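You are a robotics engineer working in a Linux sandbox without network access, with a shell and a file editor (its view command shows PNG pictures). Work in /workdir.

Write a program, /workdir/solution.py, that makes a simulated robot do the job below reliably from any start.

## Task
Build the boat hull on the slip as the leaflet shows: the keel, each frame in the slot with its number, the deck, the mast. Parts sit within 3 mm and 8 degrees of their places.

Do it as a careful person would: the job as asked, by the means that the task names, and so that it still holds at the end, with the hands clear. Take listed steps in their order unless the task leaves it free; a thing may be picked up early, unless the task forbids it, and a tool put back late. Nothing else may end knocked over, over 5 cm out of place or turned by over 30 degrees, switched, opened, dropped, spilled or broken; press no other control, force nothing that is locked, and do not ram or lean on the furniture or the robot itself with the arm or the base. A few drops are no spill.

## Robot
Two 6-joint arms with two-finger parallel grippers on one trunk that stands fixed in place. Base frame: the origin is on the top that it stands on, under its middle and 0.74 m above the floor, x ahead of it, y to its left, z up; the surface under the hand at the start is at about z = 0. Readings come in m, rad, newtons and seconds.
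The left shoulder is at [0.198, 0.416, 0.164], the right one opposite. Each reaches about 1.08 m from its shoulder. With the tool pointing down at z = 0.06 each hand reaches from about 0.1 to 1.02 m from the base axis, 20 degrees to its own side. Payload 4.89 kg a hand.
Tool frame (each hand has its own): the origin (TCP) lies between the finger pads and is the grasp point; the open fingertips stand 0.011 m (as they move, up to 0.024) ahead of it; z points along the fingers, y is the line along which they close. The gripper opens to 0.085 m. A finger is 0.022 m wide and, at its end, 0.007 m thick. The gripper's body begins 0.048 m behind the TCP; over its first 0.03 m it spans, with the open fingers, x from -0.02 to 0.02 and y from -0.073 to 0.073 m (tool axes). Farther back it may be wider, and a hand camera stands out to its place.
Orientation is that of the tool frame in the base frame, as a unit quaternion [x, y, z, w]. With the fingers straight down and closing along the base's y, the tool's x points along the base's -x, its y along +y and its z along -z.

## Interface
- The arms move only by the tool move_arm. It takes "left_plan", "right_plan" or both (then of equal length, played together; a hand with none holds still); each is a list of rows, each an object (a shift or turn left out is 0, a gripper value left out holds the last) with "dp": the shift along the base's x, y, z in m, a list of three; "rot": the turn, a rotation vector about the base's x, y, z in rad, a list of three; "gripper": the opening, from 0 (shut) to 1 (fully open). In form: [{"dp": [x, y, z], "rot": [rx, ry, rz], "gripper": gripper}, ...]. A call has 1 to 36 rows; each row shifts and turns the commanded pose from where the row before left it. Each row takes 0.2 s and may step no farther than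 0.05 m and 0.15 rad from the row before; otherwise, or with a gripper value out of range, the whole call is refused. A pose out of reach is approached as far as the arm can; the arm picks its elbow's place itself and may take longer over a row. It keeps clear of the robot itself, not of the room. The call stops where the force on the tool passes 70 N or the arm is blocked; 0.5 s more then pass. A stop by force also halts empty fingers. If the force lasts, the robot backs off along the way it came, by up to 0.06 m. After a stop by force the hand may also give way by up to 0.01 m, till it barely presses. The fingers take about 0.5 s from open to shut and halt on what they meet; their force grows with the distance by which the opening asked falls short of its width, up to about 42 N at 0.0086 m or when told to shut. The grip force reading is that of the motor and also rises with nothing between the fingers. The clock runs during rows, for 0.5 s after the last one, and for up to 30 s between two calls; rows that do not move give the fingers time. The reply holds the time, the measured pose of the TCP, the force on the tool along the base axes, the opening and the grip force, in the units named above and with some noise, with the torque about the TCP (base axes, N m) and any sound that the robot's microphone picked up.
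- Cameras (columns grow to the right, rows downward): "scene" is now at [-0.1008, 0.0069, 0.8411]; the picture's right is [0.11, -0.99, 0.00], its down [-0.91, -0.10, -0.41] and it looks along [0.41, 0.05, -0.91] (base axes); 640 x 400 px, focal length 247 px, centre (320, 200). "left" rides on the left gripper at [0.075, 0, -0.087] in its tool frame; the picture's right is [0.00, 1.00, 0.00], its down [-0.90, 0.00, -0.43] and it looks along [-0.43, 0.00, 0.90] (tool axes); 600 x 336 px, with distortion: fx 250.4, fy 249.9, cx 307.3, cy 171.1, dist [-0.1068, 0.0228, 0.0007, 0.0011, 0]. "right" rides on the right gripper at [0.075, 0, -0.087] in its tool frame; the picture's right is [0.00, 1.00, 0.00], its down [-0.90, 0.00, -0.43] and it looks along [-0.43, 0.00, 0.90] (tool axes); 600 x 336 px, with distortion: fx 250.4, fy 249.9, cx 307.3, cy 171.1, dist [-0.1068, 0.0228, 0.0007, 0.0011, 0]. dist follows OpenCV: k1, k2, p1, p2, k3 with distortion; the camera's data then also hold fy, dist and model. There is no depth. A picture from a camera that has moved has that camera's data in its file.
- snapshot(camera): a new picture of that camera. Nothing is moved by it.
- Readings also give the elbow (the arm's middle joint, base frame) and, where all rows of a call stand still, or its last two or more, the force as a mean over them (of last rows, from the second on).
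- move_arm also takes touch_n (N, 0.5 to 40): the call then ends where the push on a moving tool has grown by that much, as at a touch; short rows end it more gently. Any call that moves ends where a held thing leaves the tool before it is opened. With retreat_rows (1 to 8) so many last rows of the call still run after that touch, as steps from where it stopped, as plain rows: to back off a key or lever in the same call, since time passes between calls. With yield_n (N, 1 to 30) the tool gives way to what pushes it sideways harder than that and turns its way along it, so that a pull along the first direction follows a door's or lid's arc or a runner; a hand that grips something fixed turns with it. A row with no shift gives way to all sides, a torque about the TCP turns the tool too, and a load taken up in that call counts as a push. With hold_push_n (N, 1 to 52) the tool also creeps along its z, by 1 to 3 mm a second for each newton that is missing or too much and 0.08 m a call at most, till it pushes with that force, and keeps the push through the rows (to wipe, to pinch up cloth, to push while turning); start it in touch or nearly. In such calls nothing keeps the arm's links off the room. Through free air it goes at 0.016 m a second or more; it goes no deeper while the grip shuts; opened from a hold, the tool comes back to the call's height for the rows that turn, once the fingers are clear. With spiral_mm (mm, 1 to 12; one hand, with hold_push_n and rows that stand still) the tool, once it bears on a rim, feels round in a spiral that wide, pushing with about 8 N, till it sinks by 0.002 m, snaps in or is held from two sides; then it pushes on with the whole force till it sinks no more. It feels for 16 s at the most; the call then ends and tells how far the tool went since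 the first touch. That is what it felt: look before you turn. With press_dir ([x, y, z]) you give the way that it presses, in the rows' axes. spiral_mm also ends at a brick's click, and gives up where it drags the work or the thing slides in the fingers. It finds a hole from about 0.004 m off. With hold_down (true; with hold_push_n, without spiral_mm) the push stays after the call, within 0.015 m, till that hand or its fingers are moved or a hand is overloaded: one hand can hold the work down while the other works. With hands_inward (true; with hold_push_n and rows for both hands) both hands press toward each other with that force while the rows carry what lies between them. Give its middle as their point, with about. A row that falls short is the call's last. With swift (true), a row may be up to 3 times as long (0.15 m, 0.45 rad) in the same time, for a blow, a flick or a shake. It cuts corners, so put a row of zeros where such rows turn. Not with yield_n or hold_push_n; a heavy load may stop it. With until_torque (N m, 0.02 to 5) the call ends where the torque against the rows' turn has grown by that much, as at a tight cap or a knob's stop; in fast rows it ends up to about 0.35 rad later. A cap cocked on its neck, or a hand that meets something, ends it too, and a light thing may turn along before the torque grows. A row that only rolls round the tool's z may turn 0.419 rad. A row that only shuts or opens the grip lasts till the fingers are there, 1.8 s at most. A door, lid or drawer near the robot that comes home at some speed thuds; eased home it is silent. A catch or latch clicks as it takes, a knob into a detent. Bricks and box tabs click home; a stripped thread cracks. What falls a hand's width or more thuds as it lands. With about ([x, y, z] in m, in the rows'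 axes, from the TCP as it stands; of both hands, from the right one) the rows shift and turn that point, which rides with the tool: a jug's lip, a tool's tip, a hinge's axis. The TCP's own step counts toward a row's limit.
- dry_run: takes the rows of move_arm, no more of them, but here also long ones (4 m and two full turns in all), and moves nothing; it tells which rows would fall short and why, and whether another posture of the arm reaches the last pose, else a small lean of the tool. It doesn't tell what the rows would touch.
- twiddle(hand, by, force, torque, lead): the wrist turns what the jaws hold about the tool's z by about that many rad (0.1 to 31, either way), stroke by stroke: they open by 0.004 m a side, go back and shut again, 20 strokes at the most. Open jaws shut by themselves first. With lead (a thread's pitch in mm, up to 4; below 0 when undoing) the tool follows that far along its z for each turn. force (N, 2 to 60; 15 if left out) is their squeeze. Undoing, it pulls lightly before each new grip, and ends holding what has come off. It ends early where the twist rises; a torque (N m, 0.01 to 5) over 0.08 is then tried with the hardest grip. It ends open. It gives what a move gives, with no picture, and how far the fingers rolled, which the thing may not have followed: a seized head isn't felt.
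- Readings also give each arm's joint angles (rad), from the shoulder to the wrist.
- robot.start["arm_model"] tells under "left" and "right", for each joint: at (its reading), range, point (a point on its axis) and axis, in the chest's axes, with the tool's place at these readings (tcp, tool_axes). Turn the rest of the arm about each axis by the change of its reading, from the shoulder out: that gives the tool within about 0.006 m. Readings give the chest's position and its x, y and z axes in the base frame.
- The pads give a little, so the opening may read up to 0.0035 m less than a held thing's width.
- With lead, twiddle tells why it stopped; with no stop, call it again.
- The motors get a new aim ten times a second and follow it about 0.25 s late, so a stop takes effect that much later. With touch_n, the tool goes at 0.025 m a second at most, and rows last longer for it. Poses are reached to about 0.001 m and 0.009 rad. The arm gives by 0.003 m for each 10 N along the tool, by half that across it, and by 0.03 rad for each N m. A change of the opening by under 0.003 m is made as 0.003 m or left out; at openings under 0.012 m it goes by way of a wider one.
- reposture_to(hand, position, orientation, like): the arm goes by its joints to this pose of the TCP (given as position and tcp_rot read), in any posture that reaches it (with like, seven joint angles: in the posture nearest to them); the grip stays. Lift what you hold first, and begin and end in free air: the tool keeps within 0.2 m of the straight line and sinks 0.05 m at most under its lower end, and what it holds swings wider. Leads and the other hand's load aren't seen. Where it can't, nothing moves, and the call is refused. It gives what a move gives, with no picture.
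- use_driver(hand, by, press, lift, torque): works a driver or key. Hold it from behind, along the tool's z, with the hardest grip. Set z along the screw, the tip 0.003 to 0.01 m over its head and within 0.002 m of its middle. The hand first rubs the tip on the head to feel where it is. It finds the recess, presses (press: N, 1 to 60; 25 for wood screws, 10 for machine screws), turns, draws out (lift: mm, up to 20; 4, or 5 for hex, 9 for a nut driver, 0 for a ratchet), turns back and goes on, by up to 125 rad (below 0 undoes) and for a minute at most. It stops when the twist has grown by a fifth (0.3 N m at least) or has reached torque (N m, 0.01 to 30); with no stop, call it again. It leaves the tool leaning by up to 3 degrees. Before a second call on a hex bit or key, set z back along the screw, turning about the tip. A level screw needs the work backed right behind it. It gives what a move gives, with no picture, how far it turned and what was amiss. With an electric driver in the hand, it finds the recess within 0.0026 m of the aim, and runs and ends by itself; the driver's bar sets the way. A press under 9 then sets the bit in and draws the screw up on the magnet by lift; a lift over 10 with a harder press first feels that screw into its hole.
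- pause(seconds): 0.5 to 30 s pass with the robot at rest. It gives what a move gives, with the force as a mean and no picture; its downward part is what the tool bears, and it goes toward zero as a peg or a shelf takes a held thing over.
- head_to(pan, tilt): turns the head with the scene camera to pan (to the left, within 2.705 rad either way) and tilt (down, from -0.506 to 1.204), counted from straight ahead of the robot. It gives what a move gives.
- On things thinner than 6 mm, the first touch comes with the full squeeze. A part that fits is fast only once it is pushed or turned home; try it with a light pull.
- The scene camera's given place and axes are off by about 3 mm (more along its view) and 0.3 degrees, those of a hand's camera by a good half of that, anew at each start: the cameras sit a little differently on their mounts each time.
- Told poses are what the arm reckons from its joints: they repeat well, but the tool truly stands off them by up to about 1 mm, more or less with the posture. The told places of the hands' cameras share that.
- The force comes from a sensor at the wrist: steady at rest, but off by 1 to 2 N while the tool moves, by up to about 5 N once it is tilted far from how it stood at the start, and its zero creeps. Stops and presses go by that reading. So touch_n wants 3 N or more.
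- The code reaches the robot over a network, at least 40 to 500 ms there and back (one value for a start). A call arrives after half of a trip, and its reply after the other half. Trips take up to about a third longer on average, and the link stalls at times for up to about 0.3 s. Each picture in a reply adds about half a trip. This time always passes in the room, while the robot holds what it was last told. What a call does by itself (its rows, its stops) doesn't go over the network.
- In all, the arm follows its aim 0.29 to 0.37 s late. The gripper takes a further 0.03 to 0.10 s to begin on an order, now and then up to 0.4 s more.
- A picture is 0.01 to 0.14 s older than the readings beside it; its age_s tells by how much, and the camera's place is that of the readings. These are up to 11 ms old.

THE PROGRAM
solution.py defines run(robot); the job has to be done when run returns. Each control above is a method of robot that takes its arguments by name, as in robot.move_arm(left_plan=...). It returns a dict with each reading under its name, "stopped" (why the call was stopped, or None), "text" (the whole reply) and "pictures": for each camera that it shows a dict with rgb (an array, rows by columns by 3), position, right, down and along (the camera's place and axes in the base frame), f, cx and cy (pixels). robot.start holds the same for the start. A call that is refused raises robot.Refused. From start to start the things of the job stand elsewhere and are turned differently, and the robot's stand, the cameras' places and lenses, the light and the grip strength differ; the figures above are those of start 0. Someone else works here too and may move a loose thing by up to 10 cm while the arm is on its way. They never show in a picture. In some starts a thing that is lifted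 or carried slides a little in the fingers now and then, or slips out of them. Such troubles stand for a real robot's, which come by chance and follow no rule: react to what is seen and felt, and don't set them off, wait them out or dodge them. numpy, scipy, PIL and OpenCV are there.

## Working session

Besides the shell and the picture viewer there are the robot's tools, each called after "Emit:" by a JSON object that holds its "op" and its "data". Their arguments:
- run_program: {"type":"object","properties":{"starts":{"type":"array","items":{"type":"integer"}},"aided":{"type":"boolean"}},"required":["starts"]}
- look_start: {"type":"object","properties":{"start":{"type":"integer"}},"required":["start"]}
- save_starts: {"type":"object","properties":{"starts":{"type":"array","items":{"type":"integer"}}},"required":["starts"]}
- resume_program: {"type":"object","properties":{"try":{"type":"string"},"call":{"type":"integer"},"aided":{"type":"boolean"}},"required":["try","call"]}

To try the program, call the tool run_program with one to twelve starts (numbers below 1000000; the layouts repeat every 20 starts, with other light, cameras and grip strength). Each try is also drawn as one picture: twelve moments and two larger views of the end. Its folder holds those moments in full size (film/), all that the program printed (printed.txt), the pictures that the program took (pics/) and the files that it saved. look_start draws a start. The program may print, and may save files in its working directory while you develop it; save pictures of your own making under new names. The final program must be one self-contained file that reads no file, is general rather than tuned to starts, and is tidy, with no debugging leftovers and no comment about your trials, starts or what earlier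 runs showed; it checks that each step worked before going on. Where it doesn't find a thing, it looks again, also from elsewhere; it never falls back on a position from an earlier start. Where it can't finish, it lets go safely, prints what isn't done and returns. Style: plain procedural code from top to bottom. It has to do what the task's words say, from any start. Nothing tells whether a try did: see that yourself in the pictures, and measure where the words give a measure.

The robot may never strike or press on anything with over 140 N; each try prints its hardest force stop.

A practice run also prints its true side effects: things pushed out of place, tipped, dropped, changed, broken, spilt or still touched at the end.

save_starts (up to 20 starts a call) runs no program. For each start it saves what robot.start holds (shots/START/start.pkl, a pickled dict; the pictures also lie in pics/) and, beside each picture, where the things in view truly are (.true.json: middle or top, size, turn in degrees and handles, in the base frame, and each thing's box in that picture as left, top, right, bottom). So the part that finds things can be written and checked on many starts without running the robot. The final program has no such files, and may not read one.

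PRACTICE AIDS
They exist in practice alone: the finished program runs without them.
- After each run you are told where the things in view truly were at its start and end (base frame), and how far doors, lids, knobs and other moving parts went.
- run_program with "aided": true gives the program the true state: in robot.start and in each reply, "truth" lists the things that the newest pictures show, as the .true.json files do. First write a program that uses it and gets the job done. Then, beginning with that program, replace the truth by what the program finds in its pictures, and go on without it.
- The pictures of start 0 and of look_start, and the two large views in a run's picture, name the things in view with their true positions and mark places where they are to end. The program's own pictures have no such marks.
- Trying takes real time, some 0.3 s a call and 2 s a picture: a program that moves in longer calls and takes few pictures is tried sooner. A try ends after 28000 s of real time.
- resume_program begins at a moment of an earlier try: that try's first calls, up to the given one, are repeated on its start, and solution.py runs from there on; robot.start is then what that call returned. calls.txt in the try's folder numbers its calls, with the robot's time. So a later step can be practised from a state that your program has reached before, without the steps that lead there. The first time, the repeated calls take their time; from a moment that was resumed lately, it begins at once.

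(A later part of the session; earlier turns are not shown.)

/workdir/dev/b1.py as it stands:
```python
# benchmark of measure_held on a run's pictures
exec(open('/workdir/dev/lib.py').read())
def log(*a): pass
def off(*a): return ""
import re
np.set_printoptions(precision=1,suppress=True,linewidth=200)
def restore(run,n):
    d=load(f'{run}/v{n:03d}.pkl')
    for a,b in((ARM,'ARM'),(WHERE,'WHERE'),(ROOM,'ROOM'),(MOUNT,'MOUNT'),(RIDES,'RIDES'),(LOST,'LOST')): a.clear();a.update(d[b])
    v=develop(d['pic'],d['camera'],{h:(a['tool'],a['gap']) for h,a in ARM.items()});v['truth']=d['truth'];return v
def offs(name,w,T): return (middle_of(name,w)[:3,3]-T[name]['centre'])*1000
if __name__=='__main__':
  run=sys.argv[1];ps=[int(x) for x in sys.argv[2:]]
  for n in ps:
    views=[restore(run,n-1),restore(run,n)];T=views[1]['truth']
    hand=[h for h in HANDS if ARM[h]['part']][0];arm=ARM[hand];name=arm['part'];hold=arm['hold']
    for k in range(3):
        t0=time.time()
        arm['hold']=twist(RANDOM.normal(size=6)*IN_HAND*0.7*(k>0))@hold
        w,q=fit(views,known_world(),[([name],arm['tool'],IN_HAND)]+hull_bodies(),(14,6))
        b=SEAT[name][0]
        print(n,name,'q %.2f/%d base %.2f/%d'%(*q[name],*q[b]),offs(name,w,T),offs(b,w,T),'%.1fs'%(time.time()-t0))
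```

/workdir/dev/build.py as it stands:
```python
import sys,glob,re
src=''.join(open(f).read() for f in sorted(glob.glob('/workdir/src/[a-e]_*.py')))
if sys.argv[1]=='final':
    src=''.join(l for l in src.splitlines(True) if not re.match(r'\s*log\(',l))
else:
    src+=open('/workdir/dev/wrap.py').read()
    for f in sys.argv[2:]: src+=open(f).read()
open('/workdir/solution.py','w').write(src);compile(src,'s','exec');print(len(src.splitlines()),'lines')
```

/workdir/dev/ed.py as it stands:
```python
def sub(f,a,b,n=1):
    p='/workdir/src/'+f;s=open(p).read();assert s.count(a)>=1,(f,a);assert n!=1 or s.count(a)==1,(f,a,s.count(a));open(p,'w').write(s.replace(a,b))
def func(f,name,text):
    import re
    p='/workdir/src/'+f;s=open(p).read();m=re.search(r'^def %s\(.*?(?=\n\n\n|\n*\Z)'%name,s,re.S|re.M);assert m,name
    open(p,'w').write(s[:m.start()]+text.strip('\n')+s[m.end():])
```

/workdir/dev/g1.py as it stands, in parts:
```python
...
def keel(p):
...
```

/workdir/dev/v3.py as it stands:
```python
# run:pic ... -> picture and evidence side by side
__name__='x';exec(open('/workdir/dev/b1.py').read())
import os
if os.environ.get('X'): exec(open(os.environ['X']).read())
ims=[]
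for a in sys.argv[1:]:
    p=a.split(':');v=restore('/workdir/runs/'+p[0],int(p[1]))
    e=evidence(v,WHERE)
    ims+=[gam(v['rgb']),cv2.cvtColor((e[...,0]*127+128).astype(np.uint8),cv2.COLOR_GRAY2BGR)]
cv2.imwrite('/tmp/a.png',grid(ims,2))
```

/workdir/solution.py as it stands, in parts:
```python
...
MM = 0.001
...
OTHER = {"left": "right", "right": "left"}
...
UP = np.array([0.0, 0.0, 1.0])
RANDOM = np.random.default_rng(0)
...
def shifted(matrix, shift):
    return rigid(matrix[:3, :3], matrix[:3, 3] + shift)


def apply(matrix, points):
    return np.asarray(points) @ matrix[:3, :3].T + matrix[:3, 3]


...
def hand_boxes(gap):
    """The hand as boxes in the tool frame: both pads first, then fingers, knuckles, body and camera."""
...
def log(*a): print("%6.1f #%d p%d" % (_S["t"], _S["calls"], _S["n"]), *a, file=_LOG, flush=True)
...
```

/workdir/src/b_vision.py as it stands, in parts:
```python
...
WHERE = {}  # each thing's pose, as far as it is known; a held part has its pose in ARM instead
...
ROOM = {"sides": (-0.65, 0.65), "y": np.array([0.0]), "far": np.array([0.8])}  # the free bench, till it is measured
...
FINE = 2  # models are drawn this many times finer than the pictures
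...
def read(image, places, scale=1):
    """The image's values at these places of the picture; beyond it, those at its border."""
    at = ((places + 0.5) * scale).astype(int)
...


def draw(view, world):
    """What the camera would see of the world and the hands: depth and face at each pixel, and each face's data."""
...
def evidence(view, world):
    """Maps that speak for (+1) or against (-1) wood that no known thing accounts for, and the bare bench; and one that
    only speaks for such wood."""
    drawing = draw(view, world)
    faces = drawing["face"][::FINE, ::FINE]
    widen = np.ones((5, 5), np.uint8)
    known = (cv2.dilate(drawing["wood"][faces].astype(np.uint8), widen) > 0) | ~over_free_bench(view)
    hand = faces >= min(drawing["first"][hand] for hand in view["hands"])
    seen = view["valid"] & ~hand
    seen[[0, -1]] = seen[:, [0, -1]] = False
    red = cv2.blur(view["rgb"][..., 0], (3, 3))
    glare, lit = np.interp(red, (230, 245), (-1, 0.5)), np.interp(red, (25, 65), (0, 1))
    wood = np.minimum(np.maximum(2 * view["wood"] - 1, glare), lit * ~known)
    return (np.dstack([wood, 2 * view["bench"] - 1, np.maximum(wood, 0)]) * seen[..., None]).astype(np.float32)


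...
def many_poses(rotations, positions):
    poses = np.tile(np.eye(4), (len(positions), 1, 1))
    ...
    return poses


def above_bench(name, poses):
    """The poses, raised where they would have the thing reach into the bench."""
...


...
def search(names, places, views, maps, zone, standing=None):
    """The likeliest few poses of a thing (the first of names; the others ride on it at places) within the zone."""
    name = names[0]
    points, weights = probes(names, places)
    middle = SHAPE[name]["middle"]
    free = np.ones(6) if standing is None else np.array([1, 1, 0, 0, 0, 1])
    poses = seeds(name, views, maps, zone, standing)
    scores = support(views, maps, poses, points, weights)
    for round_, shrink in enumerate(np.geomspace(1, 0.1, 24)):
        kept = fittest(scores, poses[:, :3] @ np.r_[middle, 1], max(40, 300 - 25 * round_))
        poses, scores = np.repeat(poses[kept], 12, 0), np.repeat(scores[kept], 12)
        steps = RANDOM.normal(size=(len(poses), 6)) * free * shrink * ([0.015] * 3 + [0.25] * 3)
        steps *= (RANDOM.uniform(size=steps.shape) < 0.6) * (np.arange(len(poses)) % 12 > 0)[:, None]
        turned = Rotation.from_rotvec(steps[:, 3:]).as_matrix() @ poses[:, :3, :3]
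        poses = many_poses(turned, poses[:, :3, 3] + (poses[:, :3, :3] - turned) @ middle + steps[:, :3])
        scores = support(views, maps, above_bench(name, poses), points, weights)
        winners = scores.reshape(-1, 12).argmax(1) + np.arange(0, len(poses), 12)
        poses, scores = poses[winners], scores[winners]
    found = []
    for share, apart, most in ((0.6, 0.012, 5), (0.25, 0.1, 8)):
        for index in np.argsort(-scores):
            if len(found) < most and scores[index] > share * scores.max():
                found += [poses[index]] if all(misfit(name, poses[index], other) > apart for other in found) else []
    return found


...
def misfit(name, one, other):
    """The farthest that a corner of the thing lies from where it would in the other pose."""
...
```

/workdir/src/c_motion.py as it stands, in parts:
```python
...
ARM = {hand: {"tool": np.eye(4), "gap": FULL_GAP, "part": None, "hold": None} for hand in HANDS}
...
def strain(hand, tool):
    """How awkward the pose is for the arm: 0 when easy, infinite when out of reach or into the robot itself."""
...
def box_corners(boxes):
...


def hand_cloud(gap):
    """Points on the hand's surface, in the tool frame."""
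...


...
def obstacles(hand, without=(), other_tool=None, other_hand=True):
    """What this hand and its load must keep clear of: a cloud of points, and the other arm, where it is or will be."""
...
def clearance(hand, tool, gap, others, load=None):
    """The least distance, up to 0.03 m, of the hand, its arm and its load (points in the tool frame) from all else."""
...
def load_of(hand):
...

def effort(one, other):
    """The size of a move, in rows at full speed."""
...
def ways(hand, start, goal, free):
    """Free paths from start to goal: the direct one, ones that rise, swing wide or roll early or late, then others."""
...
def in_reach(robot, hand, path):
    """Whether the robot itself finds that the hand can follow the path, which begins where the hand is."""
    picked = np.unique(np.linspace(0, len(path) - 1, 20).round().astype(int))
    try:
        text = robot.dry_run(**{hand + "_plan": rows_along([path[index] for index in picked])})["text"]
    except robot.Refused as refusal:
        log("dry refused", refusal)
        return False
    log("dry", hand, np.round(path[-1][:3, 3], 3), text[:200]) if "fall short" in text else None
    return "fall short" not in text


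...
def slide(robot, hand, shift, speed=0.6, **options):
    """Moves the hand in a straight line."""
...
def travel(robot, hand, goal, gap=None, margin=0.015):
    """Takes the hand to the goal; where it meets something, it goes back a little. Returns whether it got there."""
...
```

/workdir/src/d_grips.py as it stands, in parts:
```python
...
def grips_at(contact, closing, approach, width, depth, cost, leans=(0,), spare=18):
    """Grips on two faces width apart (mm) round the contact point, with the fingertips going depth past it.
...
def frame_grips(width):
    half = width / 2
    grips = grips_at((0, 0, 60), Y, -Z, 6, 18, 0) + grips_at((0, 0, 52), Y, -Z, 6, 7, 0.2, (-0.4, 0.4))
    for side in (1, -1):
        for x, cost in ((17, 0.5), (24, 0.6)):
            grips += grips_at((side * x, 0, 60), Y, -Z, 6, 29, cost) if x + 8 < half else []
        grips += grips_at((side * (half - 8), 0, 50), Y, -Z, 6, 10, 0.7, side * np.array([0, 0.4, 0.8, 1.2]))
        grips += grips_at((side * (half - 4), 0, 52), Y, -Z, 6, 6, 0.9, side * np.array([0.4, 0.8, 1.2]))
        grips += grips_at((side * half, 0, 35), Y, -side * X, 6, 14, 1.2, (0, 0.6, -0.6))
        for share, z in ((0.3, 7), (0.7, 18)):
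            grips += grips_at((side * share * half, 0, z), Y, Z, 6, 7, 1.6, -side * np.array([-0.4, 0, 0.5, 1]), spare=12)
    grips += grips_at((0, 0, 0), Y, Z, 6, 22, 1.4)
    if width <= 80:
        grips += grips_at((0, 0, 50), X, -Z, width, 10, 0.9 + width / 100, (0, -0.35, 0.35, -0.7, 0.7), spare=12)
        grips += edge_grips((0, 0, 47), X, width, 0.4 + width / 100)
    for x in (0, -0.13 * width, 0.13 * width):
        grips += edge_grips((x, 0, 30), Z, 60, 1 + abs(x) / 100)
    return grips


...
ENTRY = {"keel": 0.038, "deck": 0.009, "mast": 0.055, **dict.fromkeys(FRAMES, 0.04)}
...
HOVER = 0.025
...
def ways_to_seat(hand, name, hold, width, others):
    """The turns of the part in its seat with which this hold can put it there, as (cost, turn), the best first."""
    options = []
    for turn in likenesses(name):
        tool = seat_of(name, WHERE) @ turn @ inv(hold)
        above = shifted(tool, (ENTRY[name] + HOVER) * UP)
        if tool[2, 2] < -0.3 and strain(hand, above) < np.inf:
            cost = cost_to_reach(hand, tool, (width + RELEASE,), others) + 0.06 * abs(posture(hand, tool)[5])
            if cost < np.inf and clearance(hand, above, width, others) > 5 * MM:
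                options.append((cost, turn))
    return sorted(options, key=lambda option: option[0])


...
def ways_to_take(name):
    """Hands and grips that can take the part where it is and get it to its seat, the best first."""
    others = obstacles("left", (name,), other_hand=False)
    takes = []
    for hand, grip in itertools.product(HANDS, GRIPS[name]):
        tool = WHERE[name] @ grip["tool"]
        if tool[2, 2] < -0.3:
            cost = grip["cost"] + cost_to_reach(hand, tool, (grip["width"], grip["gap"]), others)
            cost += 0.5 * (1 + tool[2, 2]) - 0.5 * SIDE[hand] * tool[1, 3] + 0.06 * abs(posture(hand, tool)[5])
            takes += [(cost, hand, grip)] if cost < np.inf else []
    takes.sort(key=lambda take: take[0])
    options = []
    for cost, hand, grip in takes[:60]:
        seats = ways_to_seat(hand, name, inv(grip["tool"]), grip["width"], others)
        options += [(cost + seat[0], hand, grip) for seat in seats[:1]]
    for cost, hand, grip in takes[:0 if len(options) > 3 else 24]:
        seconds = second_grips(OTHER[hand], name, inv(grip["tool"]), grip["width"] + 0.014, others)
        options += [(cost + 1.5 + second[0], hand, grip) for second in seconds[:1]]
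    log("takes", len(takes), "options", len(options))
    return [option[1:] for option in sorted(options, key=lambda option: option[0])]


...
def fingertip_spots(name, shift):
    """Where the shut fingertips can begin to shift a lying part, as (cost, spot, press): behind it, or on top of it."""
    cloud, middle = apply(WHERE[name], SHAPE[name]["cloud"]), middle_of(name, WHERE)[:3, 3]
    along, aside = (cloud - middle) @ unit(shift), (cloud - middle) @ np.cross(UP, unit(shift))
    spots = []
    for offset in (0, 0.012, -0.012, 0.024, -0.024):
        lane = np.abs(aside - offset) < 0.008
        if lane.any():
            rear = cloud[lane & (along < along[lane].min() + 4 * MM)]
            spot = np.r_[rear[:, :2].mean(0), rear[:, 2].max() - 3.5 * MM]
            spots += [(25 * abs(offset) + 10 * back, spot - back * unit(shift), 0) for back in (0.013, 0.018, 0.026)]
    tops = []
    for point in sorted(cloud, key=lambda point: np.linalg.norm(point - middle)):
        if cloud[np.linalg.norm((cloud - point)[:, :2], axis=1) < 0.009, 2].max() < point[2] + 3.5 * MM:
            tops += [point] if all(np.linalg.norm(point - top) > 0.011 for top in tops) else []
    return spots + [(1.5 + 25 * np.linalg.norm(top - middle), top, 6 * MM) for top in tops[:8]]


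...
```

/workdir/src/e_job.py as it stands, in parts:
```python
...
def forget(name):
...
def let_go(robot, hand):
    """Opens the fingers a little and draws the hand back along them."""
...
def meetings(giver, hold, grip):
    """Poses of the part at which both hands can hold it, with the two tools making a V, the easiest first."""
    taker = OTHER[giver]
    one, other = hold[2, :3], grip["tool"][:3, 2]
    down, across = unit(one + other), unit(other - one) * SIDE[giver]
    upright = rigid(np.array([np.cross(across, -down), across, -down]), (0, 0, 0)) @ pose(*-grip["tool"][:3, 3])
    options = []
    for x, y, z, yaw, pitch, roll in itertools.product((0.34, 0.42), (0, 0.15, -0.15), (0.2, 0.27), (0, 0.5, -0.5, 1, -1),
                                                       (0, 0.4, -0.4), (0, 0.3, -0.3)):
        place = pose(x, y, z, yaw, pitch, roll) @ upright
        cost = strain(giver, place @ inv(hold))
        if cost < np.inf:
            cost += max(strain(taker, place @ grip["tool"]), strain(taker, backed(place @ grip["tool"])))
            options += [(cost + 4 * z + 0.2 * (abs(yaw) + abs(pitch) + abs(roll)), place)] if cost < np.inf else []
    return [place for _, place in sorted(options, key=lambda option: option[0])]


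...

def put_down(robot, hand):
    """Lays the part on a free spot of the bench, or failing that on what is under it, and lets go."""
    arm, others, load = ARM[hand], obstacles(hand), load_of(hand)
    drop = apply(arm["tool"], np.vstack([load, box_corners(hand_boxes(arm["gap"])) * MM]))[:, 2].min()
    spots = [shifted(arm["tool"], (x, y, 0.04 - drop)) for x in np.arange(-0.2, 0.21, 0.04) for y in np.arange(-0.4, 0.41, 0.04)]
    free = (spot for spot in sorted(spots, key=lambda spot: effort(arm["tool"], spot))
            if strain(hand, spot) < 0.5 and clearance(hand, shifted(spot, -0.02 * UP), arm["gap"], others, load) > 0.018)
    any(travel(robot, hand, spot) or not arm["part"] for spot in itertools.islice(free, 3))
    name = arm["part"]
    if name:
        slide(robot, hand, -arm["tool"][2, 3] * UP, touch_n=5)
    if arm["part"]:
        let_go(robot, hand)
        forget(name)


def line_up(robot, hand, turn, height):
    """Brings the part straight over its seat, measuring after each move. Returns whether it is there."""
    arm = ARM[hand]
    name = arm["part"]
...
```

```bash
cd /workdir; grep -v candidate runs/023_start36/log.txt | cut -c1-170 | head -80
```

```text
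 698.5 #1 p0 == frame 4 attempt 2 hand None lost ['frame 4']
 719.9 #21 p6    which frame 4 [('4', 111), ('5', 16)]
 765.2 #32 p9    which frame 4 [('4', 204), ('5', 17)]
 765.2 #32 p9    check keel [0.89, 829.0]
 765.2 #32 p9    check frame 1 [0.84, 194.0]
 765.2 #32 p9    check frame 2 [0.85, 286.0]
 765.2 #32 p9    check frame 3 [0.85, 364.0]
 765.2 #32 p9    check frame 4 [0.96, 227.0]
 765.2 #32 p9    check frame 5 [0.89, 134.0]
 765.2 #32 p9    check deck [0.96, 909.0]
 765.2 #32 p9    check mast [1.01, 129.0]
 765.2 #32 p9 == frame 4 attempt 3 hand None lost []
 765.2 #32 p9    seat error frame 4 [-47.4 152.4 -46.8] [-88.6 -15.6  16.5] proud -30.0
 765.2 #32 p9 takes 0 options 0
 765.2 #32 p9 drag frame 4 left [0.424 0.289 0.035] [ 0. -0. -1.] [-0.037 -0.015  0.   ]
 794.5 #37 p9 MOVED frame 4 [0.359, 0.263, 0.011] 169.0 -> [0.34, 0.251, 0.008] 172.0 80
 794.5 #37 p9 STOP stopped in row 8 (left hand): the force on the tool changed by as much as was asked; the commanded pose now li [[0.3, 0.5, -0.3]]
 796.3 #38 p9 == frame 4 attempt 4 hand None lost ['frame 4']
 815.9 #58 p15    which frame 4 [('4', 148), ('5', 27)]
 859.6 #69 p18    which frame 4 [('4', 222), ('5', 23)]
 859.6 #69 p18    check keel [0.89, 812.0]
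 859.6 #69 p18    check frame 1 [0.87, 208.0]
 859.6 #69 p18    check frame 2 [0.9, 356.0]
 859.6 #69 p18    check frame 3 [0.94, 401.0]
 859.6 #69 p18    check frame 4 [0.98, 293.0]
 859.6 #69 p18    check frame 5 [0.86, 190.0]
 859.6 #69 p18    check deck [0.93, 838.0]
 859.6 #69 p18    check mast [1.01, 102.0]
 859.6 #69 p18 == frame 4 attempt 5 hand None lost []
 859.6 #69 p18    seat error frame 4 [-57.  133.5 -49.2] [-79.3 -14.5  20.5] proud -33.7
 859.6 #69 p18 takes 0 options 0
 859.6 #69 p18 drag frame 4 left [0.399 0.277 0.036] [ 0. -0. -1.] [-0.129 -0.054  0.   ]
 878.9 #74 p18 MOVED frame 4 [0.34, 0.251, 0.008] 172.0 -> [0.34, 0.251, 0.011] 175.0 90
 878.9 #74 p18 STOP stopped in row 4 (left hand): the force on the tool changed by as much as was asked; the commanded pose now li [[-0.9, -0.4, 3.5]]
 880.6 #75 p18 MOVED frame 4 [0.34, 0.251, 0.011] 175.0 -> [0.34, 0.25, 0.008] 175.0 80
 880.6 #75 p18 == frame 4 attempt 6 hand None lost ['frame 4']
 900.4 #95 p24    which frame 4 [('4', 115), ('5', 17)]
 945.7 #106 p27    which frame 4 [('4', 188), ('5', 19)]
 945.7 #106 p27    check keel [0.9, 800.0]
 945.7 #106 p27    check frame 1 [0.87, 182.0]
 945.7 #106 p27    check frame 2 [0.89, 258.0]
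 945.7 #106 p27    check frame 3 [0.92, 369.0]
 945.7 #106 p27    check frame 4 [0.95, 237.0]
 945.7 #106 p27    check frame 5 [0.9, 135.0]
 945.7 #106 p27    check deck [0.93, 1025.0]
 945.7 #106 p27    check mast [1.02, 138.0]
 945.7 #106 p27 == frame 4 attempt 7 hand None lost []
 945.7 #106 p27    seat error frame 4 [-56.4 133.8 -49.1] [-78.9 -16.4  22.3] proud -32.1
 945.7 #106 p27 takes 0 options 0
 945.7 #106 p27 drag frame 4 left [0.398 0.279 0.036] [-0.  0. -1.] [-0.129 -0.054  0.   ]
 963.4 #111 p27 MOVED frame 4 [0.34, 0.25, 0.008] 175.0 -> [0.298, 0.241, 0.008] -126.0 85
 963.4 #111 p27 STOP stopped in row 4 (left hand): the force on the tool changed by as much as was asked; the commanded pose now li [[-0.1, 0.4, 0.3]]
 965.2 #112 p27 == frame 4 attempt 8 hand None lost ['frame 4']
 986.0 #132 p33    which frame 4 [('4', 148), ('5', 26)]
1018.2 #135 p33 dry left [0.269 0.242 0.11 ] left hand would fall short: row 14 (row 14: the arm would meet the robot's body; short by 0.006 m and 0.017 rad; no clear pos
1018.2 #136 p33 dry left [0.269 0.242 0.11 ] left hand would fall short: row 19 (row 19: the arm would meet the robot's body; short by 0.012 m and 0.0 rad; no clear postu
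1018.2 #137 p33 dry left [0.269 0.242 0.11 ] left hand would fall short: row 19 (row 19: the arm would meet the robot's body; short by 0.011 m and 0.0 rad; no clear postu
1018.2 #138 p33 dry left [0.269 0.242 0.11 ] left hand would fall short: row 14 (row 14: the arm would meet the robot's body; short by 0.006 m and 0.017 rad; no clear pos
1018.2 #139 p33 dry left [0.269 0.242 0.11 ] left hand would fall short: row 14 (row 14: the arm would meet the robot's body; short by 0.006 m and 0.017 rad; no clear pos
1018.2 #140 p33 dry left [0.269 0.242 0.11 ] left hand would fall short: row 14 (row 14: the arm would meet the robot's body; short by 0.006 m and 0.017 rad; no clear pos
1018.2 #140 p33 no way left [0.269 0.242 0.11 ] start room 0.030 goal room 0.030
1037.2 #150 p36    which frame 4 [('4', 238), ('5', 16)]
1037.2 #150 p36    check keel [0.9, 823.0]
1037.2 #150 p36    check frame 1 [0.82, 196.0]
1037.2 #150 p36    check frame 2 [0.85, 283.0]
1037.2 #150 p36    check frame 3 [0.86, 361.0]
1037.2 #150 p36    check frame 4 [1.04, 239.0]
1037.2 #150 p36    check frame 5 [0.87, 135.0]
1037.2 #150 p36    check deck [0.96, 908.0]
1037.2 #150 p36    check mast [1.01, 130.0]
1037.2 #150 p36 == frame 4 attempt 9 hand None lost []
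1037.2 #150 p36    seat error frame 4 [-88.8 104.8 -49.1] [-63.2 -64.5  63.4] proud 4.9
1037.2 #150 p36 takes 0 options 0
1037.2 #150 p36 drag frame 4 left [0.338 0.282 0.036] [-0.  0. -1.] [-0.071 -0.071  0.   ]
1065.0 #156 p36 MOVED frame 4 [0.298, 0.241, 0.008] -126.0 -> [0.273, 0.211, 0.006] -120.0 87
1066.7 #157 p36 == frame 4 attempt 10 hand None lost ['frame 4']
1088.5 #177 p42    which frame 4 [('4', 193), ('5', 26)]
1136.0 #188 p45    which frame 4 [('4', 224), ('5', 26)]
1136.0 #188 p45    check keel [0.9, 812.0]
1136.0 #188 p45    check frame 1 [0.86, 206.0]
```

```bash
cd /workdir; cp -r src /workdir/dev/src_backup_023; (timeout 2400 python3 dev/b6.py 017 > /tmp/b6.txt 2>&1 &) ; sleep 5; awk 'length>120 && $0 !~ /^ *log\(/ {print FILENAME":"FNR": "length": "$0}' src/*.py; cat dev/ed.py; head -20 dev/b6.py
```

```text
src/b_vision.py:148: 122:     owner = np.concatenate([np.full(len(mark[4]), [mark[0] in body[0] for body in bodies].index(True)) for mark in marks])
src/b_vision.py:154: 125:     width = 1 / np.sqrt(1 / spread ** 2 + (jacobian ** 2).sum(0) / (jacobian != 0).sum(0).clip(1) / (0.5 * offsets[-1]) ** 2)
src/b_vision.py:164: 122:                 steps += (pull[rows, columns] @ jacobian - (1 - 0.8 * shrink) * stiffness * (steps + done.ravel())) @ give
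src/b_vision.py:360: 121:     return above_bench(name, many_poses(turns.as_matrix(), spots - turns.apply(cloud[RANDOM.choice(len(cloud), count)])))
src/c_motion.py:120: 124:         clouds += [apply(tool, points) for points in (hand_cloud(other["gap"]), load_of(OTHER[hand])) if points is not None]
src/c_motion.py:207: 123:         plans.append([first, up, (up + down) / 2 + (0, bulge, 0, 0, 0, (rolled - 0.5) * (last[5] - first[5])), down, last])
src/c_motion.py:295: 122:     way = next((path for path in itertools.islice(ways(hand, start, goal, free), 6) if in_reach(robot, hand, path)), None)
src/c_motion.py:313: 123:     """Takes an empty hand out of the way, high over its own side; not so far while unseen things may meet its shoulder."""
src/d_grips.py:50: 122:             grips += grips_at((side * share * half, 0, z), Y, Z, 6, 7, 1.6, -side * np.array([-0.4, 0, 0.5, 1]), spare=12)
src/d_grips.py:210: 121:     """Hands, poses that set their shut fingertips behind or on a part, and the shifts that then get it into the open."""
src/e_job.py:69: 124:         bench = read(cv2.blur(evidence(view, WHERE)[..., 1], (3, 3)), at) * (read(draw(view, WHERE)["face"], at, FINE) == 0)
src/e_job.py:74: 122:     ROOM["sides"] = (ys[walled & (ys < -0.4)].max(initial=-0.9) + 0.015, ys[walled & (ys > 0.4)].min(initial=0.9) - 0.015)
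src/e_job.py:153: 123:     """Which frame it is that lies about at this place, and its pose: the one named, unless another fits clearly better."""
src/e_job.py:274: 122:     """Settles how a part lies that is about at the focus, from near by and from several sides. Returns whether it did."""
src/e_job.py:286: 121:     """The slip with what is built in, and the play of the keel on the slip and of the deck on the keel, to be fitted."""
src/e_job.py:424: 121:     """Gets a part that no grip can take into the open: the shut fingertips push it, or press on it and draw it along."""
src/e_job.py:454: 122:     for x, y, z, yaw, pitch, roll in itertools.product((0.34, 0.42), (0, 0.15, -0.15), (0.2, 0.27), (0, 0.5, -0.5, 1, -1),
src/e_job.py:496: 129:     spots = [shifted(arm["tool"], (x, y, 0.04 - drop)) for x in np.arange(-0.2, 0.21, 0.04) for y in np.arange(-0.4, 0.41, 0.04)]
src/e_job.py:498: 121:             if strain(hand, spot) < 0.5 and clearance(hand, shifted(spot, -0.02 * UP), arm["gap"], others, load) > 0.018)
src/e_job.py:536: 121:         if travel(robot, hand, shifted(tool, (ENTRY[name] + HOVER) * UP)) and in_reach(robot, hand, [arm["tool"], tool]):
src/e_job.py:575: 121:     """Puts the part into its seat and lets go, while the other hand watches; if need be, it watches from other sides."""
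def sub(f,a,b,n=1):
    p='/workdir/src/'+f;s=open(p).read();assert s.count(a)>=1,(f,a);assert n!=1 or s.count(a)==1,(f,a,s.count(a));open(p,'w').write(s.replace(a,b))
def func(f,name,text):
    import re
    p='/workdir/src/'+f;s=open(p).read();m=re.search(r'^def %s\(.*?(?=\n\n\n|\n*\Z)'%name,s,re.S|re.M);assert m,name
    open(p,'w').write(s[:m.start()]+text.strip('\n')+s[m.end():])
# benchmark of lost-part searches: runs... ; env X = extra file
import os;os.environ['OMP_NUM_THREADS']=os.environ['OPENBLAS_NUM_THREADS']='1'
__name__='x';exec(open('/workdir/dev/b1.py').read());__name__='__main__'
cv2.setNumThreads(1)
if os.environ.get('X'): exec(open(os.environ['X']).read())
def one(c):
    global RANDOM
    run,name,a,b,near=c;RANDOM=np.random.default_rng(a+int(os.environ.get('SEED',0)))
    views=[restore(run,n) for n in range(a,b+1)];T=views[-1]['truth'];t0=time.time()
    if b-a>2: WHERE.pop(name,None);ok=find_part(views,name,LOST[name],(0.12,1))
    else:
        f=middle_of(name,WHERE)[:3,3] if name in WHERE else LOST[name]*(1,1,0)+0.03*UP
        near=np.linalg.norm(f-T[name]['centre'])<0.06
        ok=find_part(views,name,f,(0.08 if name in FRAMES else 0.18,),SURE)
    nov=novelty(views,[evidence(v,{k:w for k,w in WHERE.items() if k!=name}) for v in views],WHERE,name) if ok else -1
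    e=np.linalg.norm(offs(name,WHERE,T)) if ok else -1
    tilt=abs(np.degrees(np.arccos(np.clip(WHERE[name][2,2],-1,1)))-T[name]['tilt']) if ok else 0
    kind='survey' if b-a>2 else 'close' if near else 'absent'
    res='none' if not ok else 'good' if e<4 and tilt<6 else 'near' if e<40 else 'false'
    return kind,res,'%s %s %d-%d e %.1f tilt %.0f nov %.2f'%(run[-11:],name,a,b,e,tilt,nov),time.time()-t0,nov
```

```bash
cd /workdir; cat > /tmp/e1.py <<'EOF'
exec(open('/workdir/dev/ed.py').read())
B,C,D,E='b_vision.py','c_motion.py','d_grips.py','e_job.py'
sub(B,'''    owner = np.concatenate([np.full(len(mark[4]), [mark[0] in body[0] for body in bodies].index(True)) for mark in marks])
''','''    owners = [[mark[0] in body[0] for body in bodies].index(True) for mark in marks]
    owner = np.repeat(owners, [len(mark[4]) for mark in marks])
''')
sub(B,'''    width = 1 / np.sqrt(1 / spread ** 2 + (jacobian ** 2).sum(0) / (jacobian != 0).sum(0).clip(1) / (0.5 * offsets[-1]) ** 2)
''','''    mean_square = (jacobian ** 2).sum(0) / (jacobian != 0).sum(0).clip(1)
    width = 1 / np.sqrt(1 / spread ** 2 + mean_square / (0.5 * offsets[-1]) ** 2)
''')
sub(B,'''                steps += (pull[rows, columns] @ jacobian - (1 - 0.8 * shrink) * stiffness * (steps + done.ravel())) @ give
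''','''                spring = (1 - 0.8 * shrink) * stiffness * (steps + done.ravel())
                steps += (pull[rows, columns] @ jacobian - spring) @ give
''')
sub(B,'''    return above_bench(name, many_poses(turns.as_matrix(), spots - turns.apply(cloud[RANDOM.choice(len(cloud), count)])))
''','''    spots -= turns.apply(cloud[RANDOM.choice(len(cloud), count)])
    return above_bench(name, many_poses(turns.as_matrix(), spots))
''')
sub(B,'''            if len(found) < most and scores[index] > share * scores.max():
                found += [poses[index]] if all(misfit(name, poses[index], other) > apart for other in found) else []
''','''            wanted = len(found) < most and scores[index] > share * scores.max()
            if wanted and all(misfit(name, poses[index], other) > apart for other in found):
                found.append(poses[index])
''')
sub(B,'''    """Maps that speak for (+1) or against (-1) wood that no known thing accounts for, and the bare bench; and one that
    only speaks for such wood."""
''','''    """Three maps: for (+1) or against (-1) wood that no known thing accounts for, the same for the bare bench, and
    one that only ever speaks for such wood.
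    """
''')
sub(C,'''        clouds += [apply(tool, points) for points in (hand_cloud(other["gap"]), load_of(OTHER[hand])) if points is not None]
''','''        clouds.append(apply(tool, hand_cloud(other["gap"])))
    if other_hand and other["part"]:
        clouds.append(apply(tool, load_of(OTHER[hand])))
''')
sub(C,'''        plans.append([first, up, (up + down) / 2 + (0, bulge, 0, 0, 0, (rolled - 0.5) * (last[5] - first[5])), down, last])
''','''        halfway = (up + down) / 2 + (0, bulge, 0, 0, 0, (rolled - 0.5) * (last[5] - first[5]))
        plans.append([first, up, halfway, down, last])
''')
sub(C,'''    way = next((path for path in itertools.islice(ways(hand, start, goal, free), 6) if in_reach(robot, hand, path)), None)
    log("no way", hand, np.round(goal[:3, 3], 3), "start room %.3f goal room %.3f" % (ends[0][1], ends[1][1])) if not way else None
    return way
''','''    for path in itertools.islice(ways(hand, start, goal, free), 6):
        if in_reach(robot, hand, path):
            return path
    log("no way", hand, np.round(goal[:3, 3], 3), "start room %.3f goal room %.3f" % (ends[0][1], ends[1][1]))
    return None
''')
sub(C,'''    """Takes an empty hand out of the way, high over its own side; not so far while unseen things may meet its shoulder."""
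''','''    """Takes an empty hand out of the way, high over its own side; less far out while the bench is still unseen."""
''')
sub(D,'''            grips += grips_at((side * share * half, 0, z), Y, Z, 6, 7, 1.6, -side * np.array([-0.4, 0, 0.5, 1]), spare=12)
''','''            leans = side * np.array([0.4, 0, -0.5, -1])
            grips += grips_at((side * share * half, 0, z), Y, Z, 6, 7, 1.6, leans, spare=12)
''')
sub(D,'''    """Hands, poses that set their shut fingertips behind or on a part, and the shifts that then get it into the open."""
''','''    """Ways to get a part into the open, as (hand, pose with its shut fingertips behind or on the part, shift)."""
''')
sub(D,'''            grips += grips_at((side * x, 0, 60), Y, -Z, 6, 29, cost) if x + 8 < half else []
''','''            if x + 8 < half:
                grips += grips_at((side * x, 0, 60), Y, -Z, 6, 29, cost)
''')
sub(D,'''            takes += [(cost, hand, grip)] if cost < np.inf else []
    takes.sort(key=lambda take: take[0])
''','''            takes.append((cost, hand, grip))
    takes = sorted((take for take in takes if take[0] < np.inf), key=lambda take: take[0])
''')
sub(D,'''        if cloud[np.linalg.norm((cloud - point)[:, :2], axis=1) < 0.009, 2].max() < point[2] + 3.5 * MM:
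            tops += [point] if all(np.linalg.norm(point - top) > 0.011 for top in tops) else []
''','''        on_top = cloud[np.linalg.norm((cloud - point)[:, :2], axis=1) < 0.009, 2].max() < point[2] + 3.5 * MM
        if on_top and all(np.linalg.norm(point - top) > 0.011 for top in tops):
            tops.append(point)
''')
sub(E,'''        bench = read(cv2.blur(evidence(view, WHERE)[..., 1], (3, 3)), at) * (read(draw(view, WHERE)["face"], at, FINE) == 0)
''','''        uncovered = read(draw(view, WHERE)["face"], at, FINE) == 0
        bench = read(cv2.blur(evidence(view, WHERE)[..., 1], (3, 3)), at) * uncovered
''')
sub(E,'''    ROOM["sides"] = (ys[walled & (ys < -0.4)].max(initial=-0.9) + 0.015, ys[walled & (ys > 0.4)].min(initial=0.9) - 0.015)
''','''    ROOM["sides"] = (ys[walled & (ys < -0.4)].max(initial=-0.9) + 0.015,
                     ys[walled & (ys > 0.4)].min(initial=0.9) - 0.015)
''')
sub(E,'''    """Which frame it is that lies about at this place, and its pose: the one named, unless another fits clearly better."""
''','''    """Which frame lies about at this place, and its pose: the one named, unless another fits clearly better."""
''')
sub(E,'''    """Settles how a part lies that is about at the focus, from near by and from several sides. Returns whether it did."""
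''','''    """Finds from near by and from several sides how a part lies that is about at the focus. Returns whether it did."""
''')
sub(E,'''    """The slip with what is built in, and the play of the keel on the slip and of the deck on the keel, to be fitted."""
''','''    """The bodies to fit: the slip with what is built in, the keel's play on the slip, the deck's play on the keel."""
''')
sub(E,'''    """Gets a part that no grip can take into the open: the shut fingertips push it, or press on it and draw it along."""
''','''    """Gets a part that no grip can take into the open: the shut fingertips push it, or press on it and draw it."""
''')
sub(E,'''    for x, y, z, yaw, pitch, roll in itertools.product((0.34, 0.42), (0, 0.15, -0.15), (0.2, 0.27), (0, 0.5, -0.5, 1, -1),
                                                       (0, 0.4, -0.4), (0, 0.3, -0.3)):
''','''    for x, y, z, yaw, pitch, roll in itertools.product((0.34, 0.42), (0, 0.15, -0.15), (0.2, 0.27),
                                                       (0, 0.5, -0.5, 1, -1), (0, 0.4, -0.4), (0, 0.3, -0.3)):
''')
sub(E,'''            options += [(cost + 4 * z + 0.2 * (abs(yaw) + abs(pitch) + abs(roll)), place)] if cost < np.inf else []
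    return [place for _, place in sorted(options, key=lambda option: option[0])]
''','''            options.append((cost + 4 * z + 0.2 * (abs(yaw) + abs(pitch) + abs(roll)), place))
    return [place for cost, place in sorted(options, key=lambda option: option[0]) if cost < np.inf]
''')
func(E,'put_down','''
def put_down(robot, hand):
    """Lays the part on a free spot of the bench, or failing that on what is under it, and lets go."""
    arm, others, load = ARM[hand], obstacles(hand), load_of(hand)
    name = arm["part"]
    lowest = apply(arm["tool"], np.vstack([load, box_corners(hand_boxes(arm["gap"])) * MM]))[:, 2].min()
    spots = [shifted(arm["tool"], (x, y, 0.04 - lowest))
             for x, y in itertools.product(np.arange(-0.2, 0.21, 0.04), np.arange(-0.4, 0.41, 0.04))]
    free = (spot for spot in sorted(spots, key=lambda spot: effort(arm["tool"], spot)) if strain(hand, spot) < 0.5
            and clearance(hand, shifted(spot, -0.02 * UP), arm["gap"], others, load) > 0.018)
    for spot in itertools.islice(free, 3):
        if travel(robot, hand, spot) or not arm["part"]:
            break
    if arm["part"]:
        slide(robot, hand, -arm["tool"][2, 3] * UP, touch_n=5)
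    if arm["part"]:
        let_go(robot, hand)
        forget(name)
''')
sub(E,'''        if travel(robot, hand, shifted(tool, (ENTRY[name] + HOVER) * UP)) and in_reach(robot, hand, [arm["tool"], tool]):
''','''        above = shifted(tool, (ENTRY[name] + HOVER) * UP)
        if travel(robot, hand, above) and in_reach(robot, hand, [arm["tool"], tool]):
''')
sub(E,'''    """Puts the part into its seat and lets go, while the other hand watches; if need be, it watches from other sides."""
''','''    """Puts the part into its seat and lets go, while the other hand watches, if need be from one side after another."""
''')
sub(C,'''    except robot.Refused as refusal:
        log("dry refused", refusal)
        return False
    log("dry"''','''    except robot.Refused:
        log("dry refused")
        return False
    log("dry"''')
EOF
python3 /tmp/e1.py; awk 'length>120 && $0 !~ /^ *log\(/ {print FILENAME":"FNR": "length": "$0}' src/*.py; python3 dev/build.py final; python3 -m pyflakes solution.py 2>&1 | head; python3 - <<'EOF'
import ast,re
s=open('/workdir/solution.py').read();t=ast.parse(s)
names=[n.name for n in t.body if isinstance(n,ast.FunctionDef)]
for n in t.body:
    if isinstance(n,ast.Assign):
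        for x in ast.walk(n.targets[0]):
            if isinstance(x,ast.Name): names.append(x.id)
print([n for n in names if len(re.findall(r'\b%s\b'%n,s))<2])
# unused locals
for f in ast.walk(t):
    if isinstance(f,ast.FunctionDef):
        st={x.id for x in ast.walk(f) if isinstance(x,ast.Name) and isinstance(x.ctx,ast.Store)}|{a.arg for a in f.args.args}
        ld={x.id for x in ast.walk(f) if isinstance(x,ast.Name) and isinstance(x.ctx,ast.Load)}
        u=st-ld-{'_'}
        if u: print(f.name,u)
EOF
```

```text
1830 lines
python3.13: No module named pyflakes
[]
```

```bash
for i in $(seq 1 56); do pgrep -f dev/b6.py >/dev/null || break; sleep 10; done; cat /tmp/b6.txt | cut -c1-160 | tail -30
```

```text
[(('absent', 'false'), 1), (('absent', 'good'), 1), (('absent', 'near'), 1), (('absent', 'none'), 4), (('close', 'good'), 32), (('survey', 'false'), 1), (('surv
absent good 017_start14 mast 213-215 e 2.7 tilt 0 nov 0.75
absent near 017_start14 mast 222-224 e 5.4 tilt 1 nov 0.75
survey none 017_start15 frame 3 134-139 e -1.0 tilt 0 nov -1.00
survey none 017_start16 frame 5 150-155 e -1.0 tilt 0 nov -1.00
survey none 017_start16 frame 5 159-164 e -1.0 tilt 0 nov -1.00
survey false 017_start16 deck 266-271 e 217.0 tilt 179 nov 0.99
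absent false 017_start16 deck 272-274 e 217.5 tilt 180 nov 0.90
good nov [0.19, 0.25, 0.32, 0.4, 0.47, 0.55, 0.56, 0.57, 0.61, 0.61, 0.62, 0.62, 0.63, 0.64, 0.65, 0.68, 0.68, 0.68, 0.68, 0.68]
```

```bash
cd /workdir; head -1 /tmp/b6.txt; grep -n "p27[0-9]\|p26[5-9]" runs/017_start16/log.txt | grep -v "candidate\|check" | cut -c1-200 | head -20; python3 dev/v3.py 017_start16:273 2>&1 | tail -3
```

```text
[(('absent', 'false'), 1), (('absent', 'good'), 1), (('absent', 'near'), 1), (('absent', 'none'), 4), (('close', 'good'), 32), (('survey', 'false'), 1), (('survey', 'good'), 35), (('survey', 'none'), 3)] 12.3s
961:1683.6 #984 p265    before grip [0.99, 336.0] [0.99, 135.87] off(-0.2 -0.5 0.5 tilt 0/0)
962:1689.9 #987 p265    shut on 0.0396 for 0.04
963:1691.5 #988 p265 == deck attempt 1 hand right lost []
964:1691.5 #989 p265 INJECT drop deck 0.8244060991160725
965:1698.2 #991 p265 == deck attempt 2 hand None lost ['deck']
1000:1749.4 #1022 p274 Traceback (most recent call last):
1018:1749.4 #1022 p274 END cpu 547
```

View /tmp/a.png

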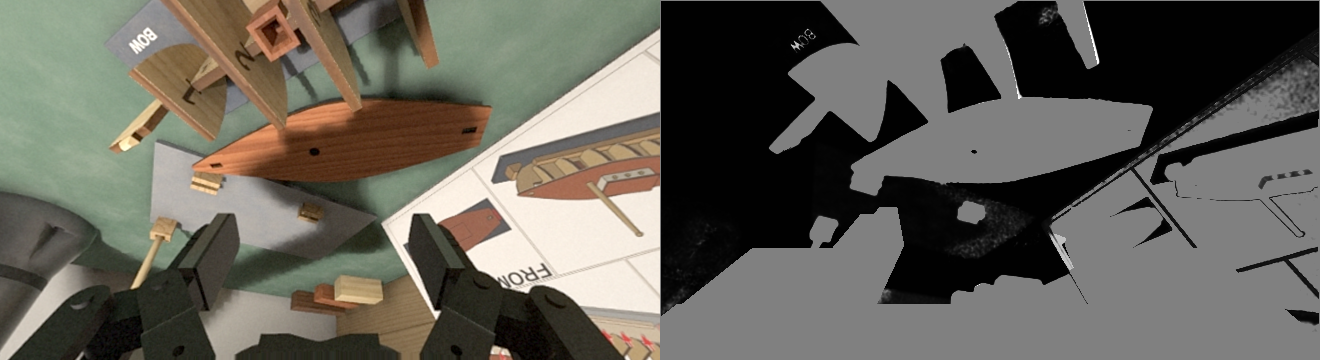

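```bash
cd /workdir; sed -n 966,1018p runs/017_start16/log.txt | cut -c1-170 | tail -32
```

```text
1749.4 #1022 p274    candidate deck [ 0.404 -0.012  0.013] [0.84, 212.35] off(39.8 244.6 -7.9 tilt 179/0) True
1749.4 #1022 p274    candidate deck [ 0.403 -0.012  0.034] [0.7, 148.24] off(39.3 244.5 12.7 tilt 1/0) False
1749.4 #1022 p274    candidate deck [ 0.371 -0.039  0.034] [0.88, 334.82] off(7.4 217.6 13.4 tilt 0/0) False
1749.4 #1022 p274    candidate deck [ 0.4   -0.015  0.013] [0.79, 170.2] off(36.1 241.6 -7.8 tilt 179/0) True
1749.4 #1022 p274    candidate deck [ 0.371 -0.04   0.013] [1.13, 511.02] off(7.2 217.3 -7.7 tilt 180/0) True
1749.4 #1022 p274    candidate deck [ 0.375 -0.045  0.013] [0.47, 14.69] off(10.6 211.6 -7.6 tilt 1/0) True
1749.4 #1022 p274    candidate deck [ 0.371 -0.04   0.013] [1.13, 512.64] off(7.2 217.3 -7.7 tilt 180/0) True
1749.4 #1022 p274    candidate deck [ 0.374 -0.045  0.013] [0.46, 12.79] off(10.0 212.0 -8.4 tilt 2/0) True
1749.4 #1022 p274    check keel [0.94, 788.0]
1749.4 #1022 p274    check frame 1 [0.82, 195.0]
1749.4 #1022 p274    check frame 2 [0.9, 280.0]
1749.4 #1022 p274    check frame 3 [0.92, 358.0]
1749.4 #1022 p274    check frame 4 [0.93, 333.0]
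1749.4 #1022 p274 Traceback (most recent call last):
  File "solution.py", line 1820, in run
    try: _run(_Proxy(robot))
         ~~~~^^^^^^^^^^^^^^^
  File "solution.py", line 1835, in _run
    work_on(robot,name,step)
    ~~~~~~~^^^^^^^^^^^^^^^^^
  File "solution.py", line 1741, in work_on
    look_again(robot, step)
    ~~~~~~~~~~^^^^^^^^^^^^^
  File "solution.py", line 1359, in look_again
    _, quality = fit(views, WHERE, [([name], middle_of(name, WHERE), IN_PLACE)], sweeps=())
                                             ~~~~~~~~~^^^^^^^^^^^^^
  File "solution.py", line 1035, in middle_of
    return world[name] @ pose(*SHAPE[name]["middle"])
           ~~~~~^^^^^^
KeyError: 'frame 5'

1749.4 #1022 p274 END cpu 547
```

```bash
cd /workdir; python3 dev/build.py final; grep -c "log(" solution.py; grep -n "open(\|pickle\|truth" solution.py; cp solution.py dev/final_a.py
```

```text
1830 lines
1
```

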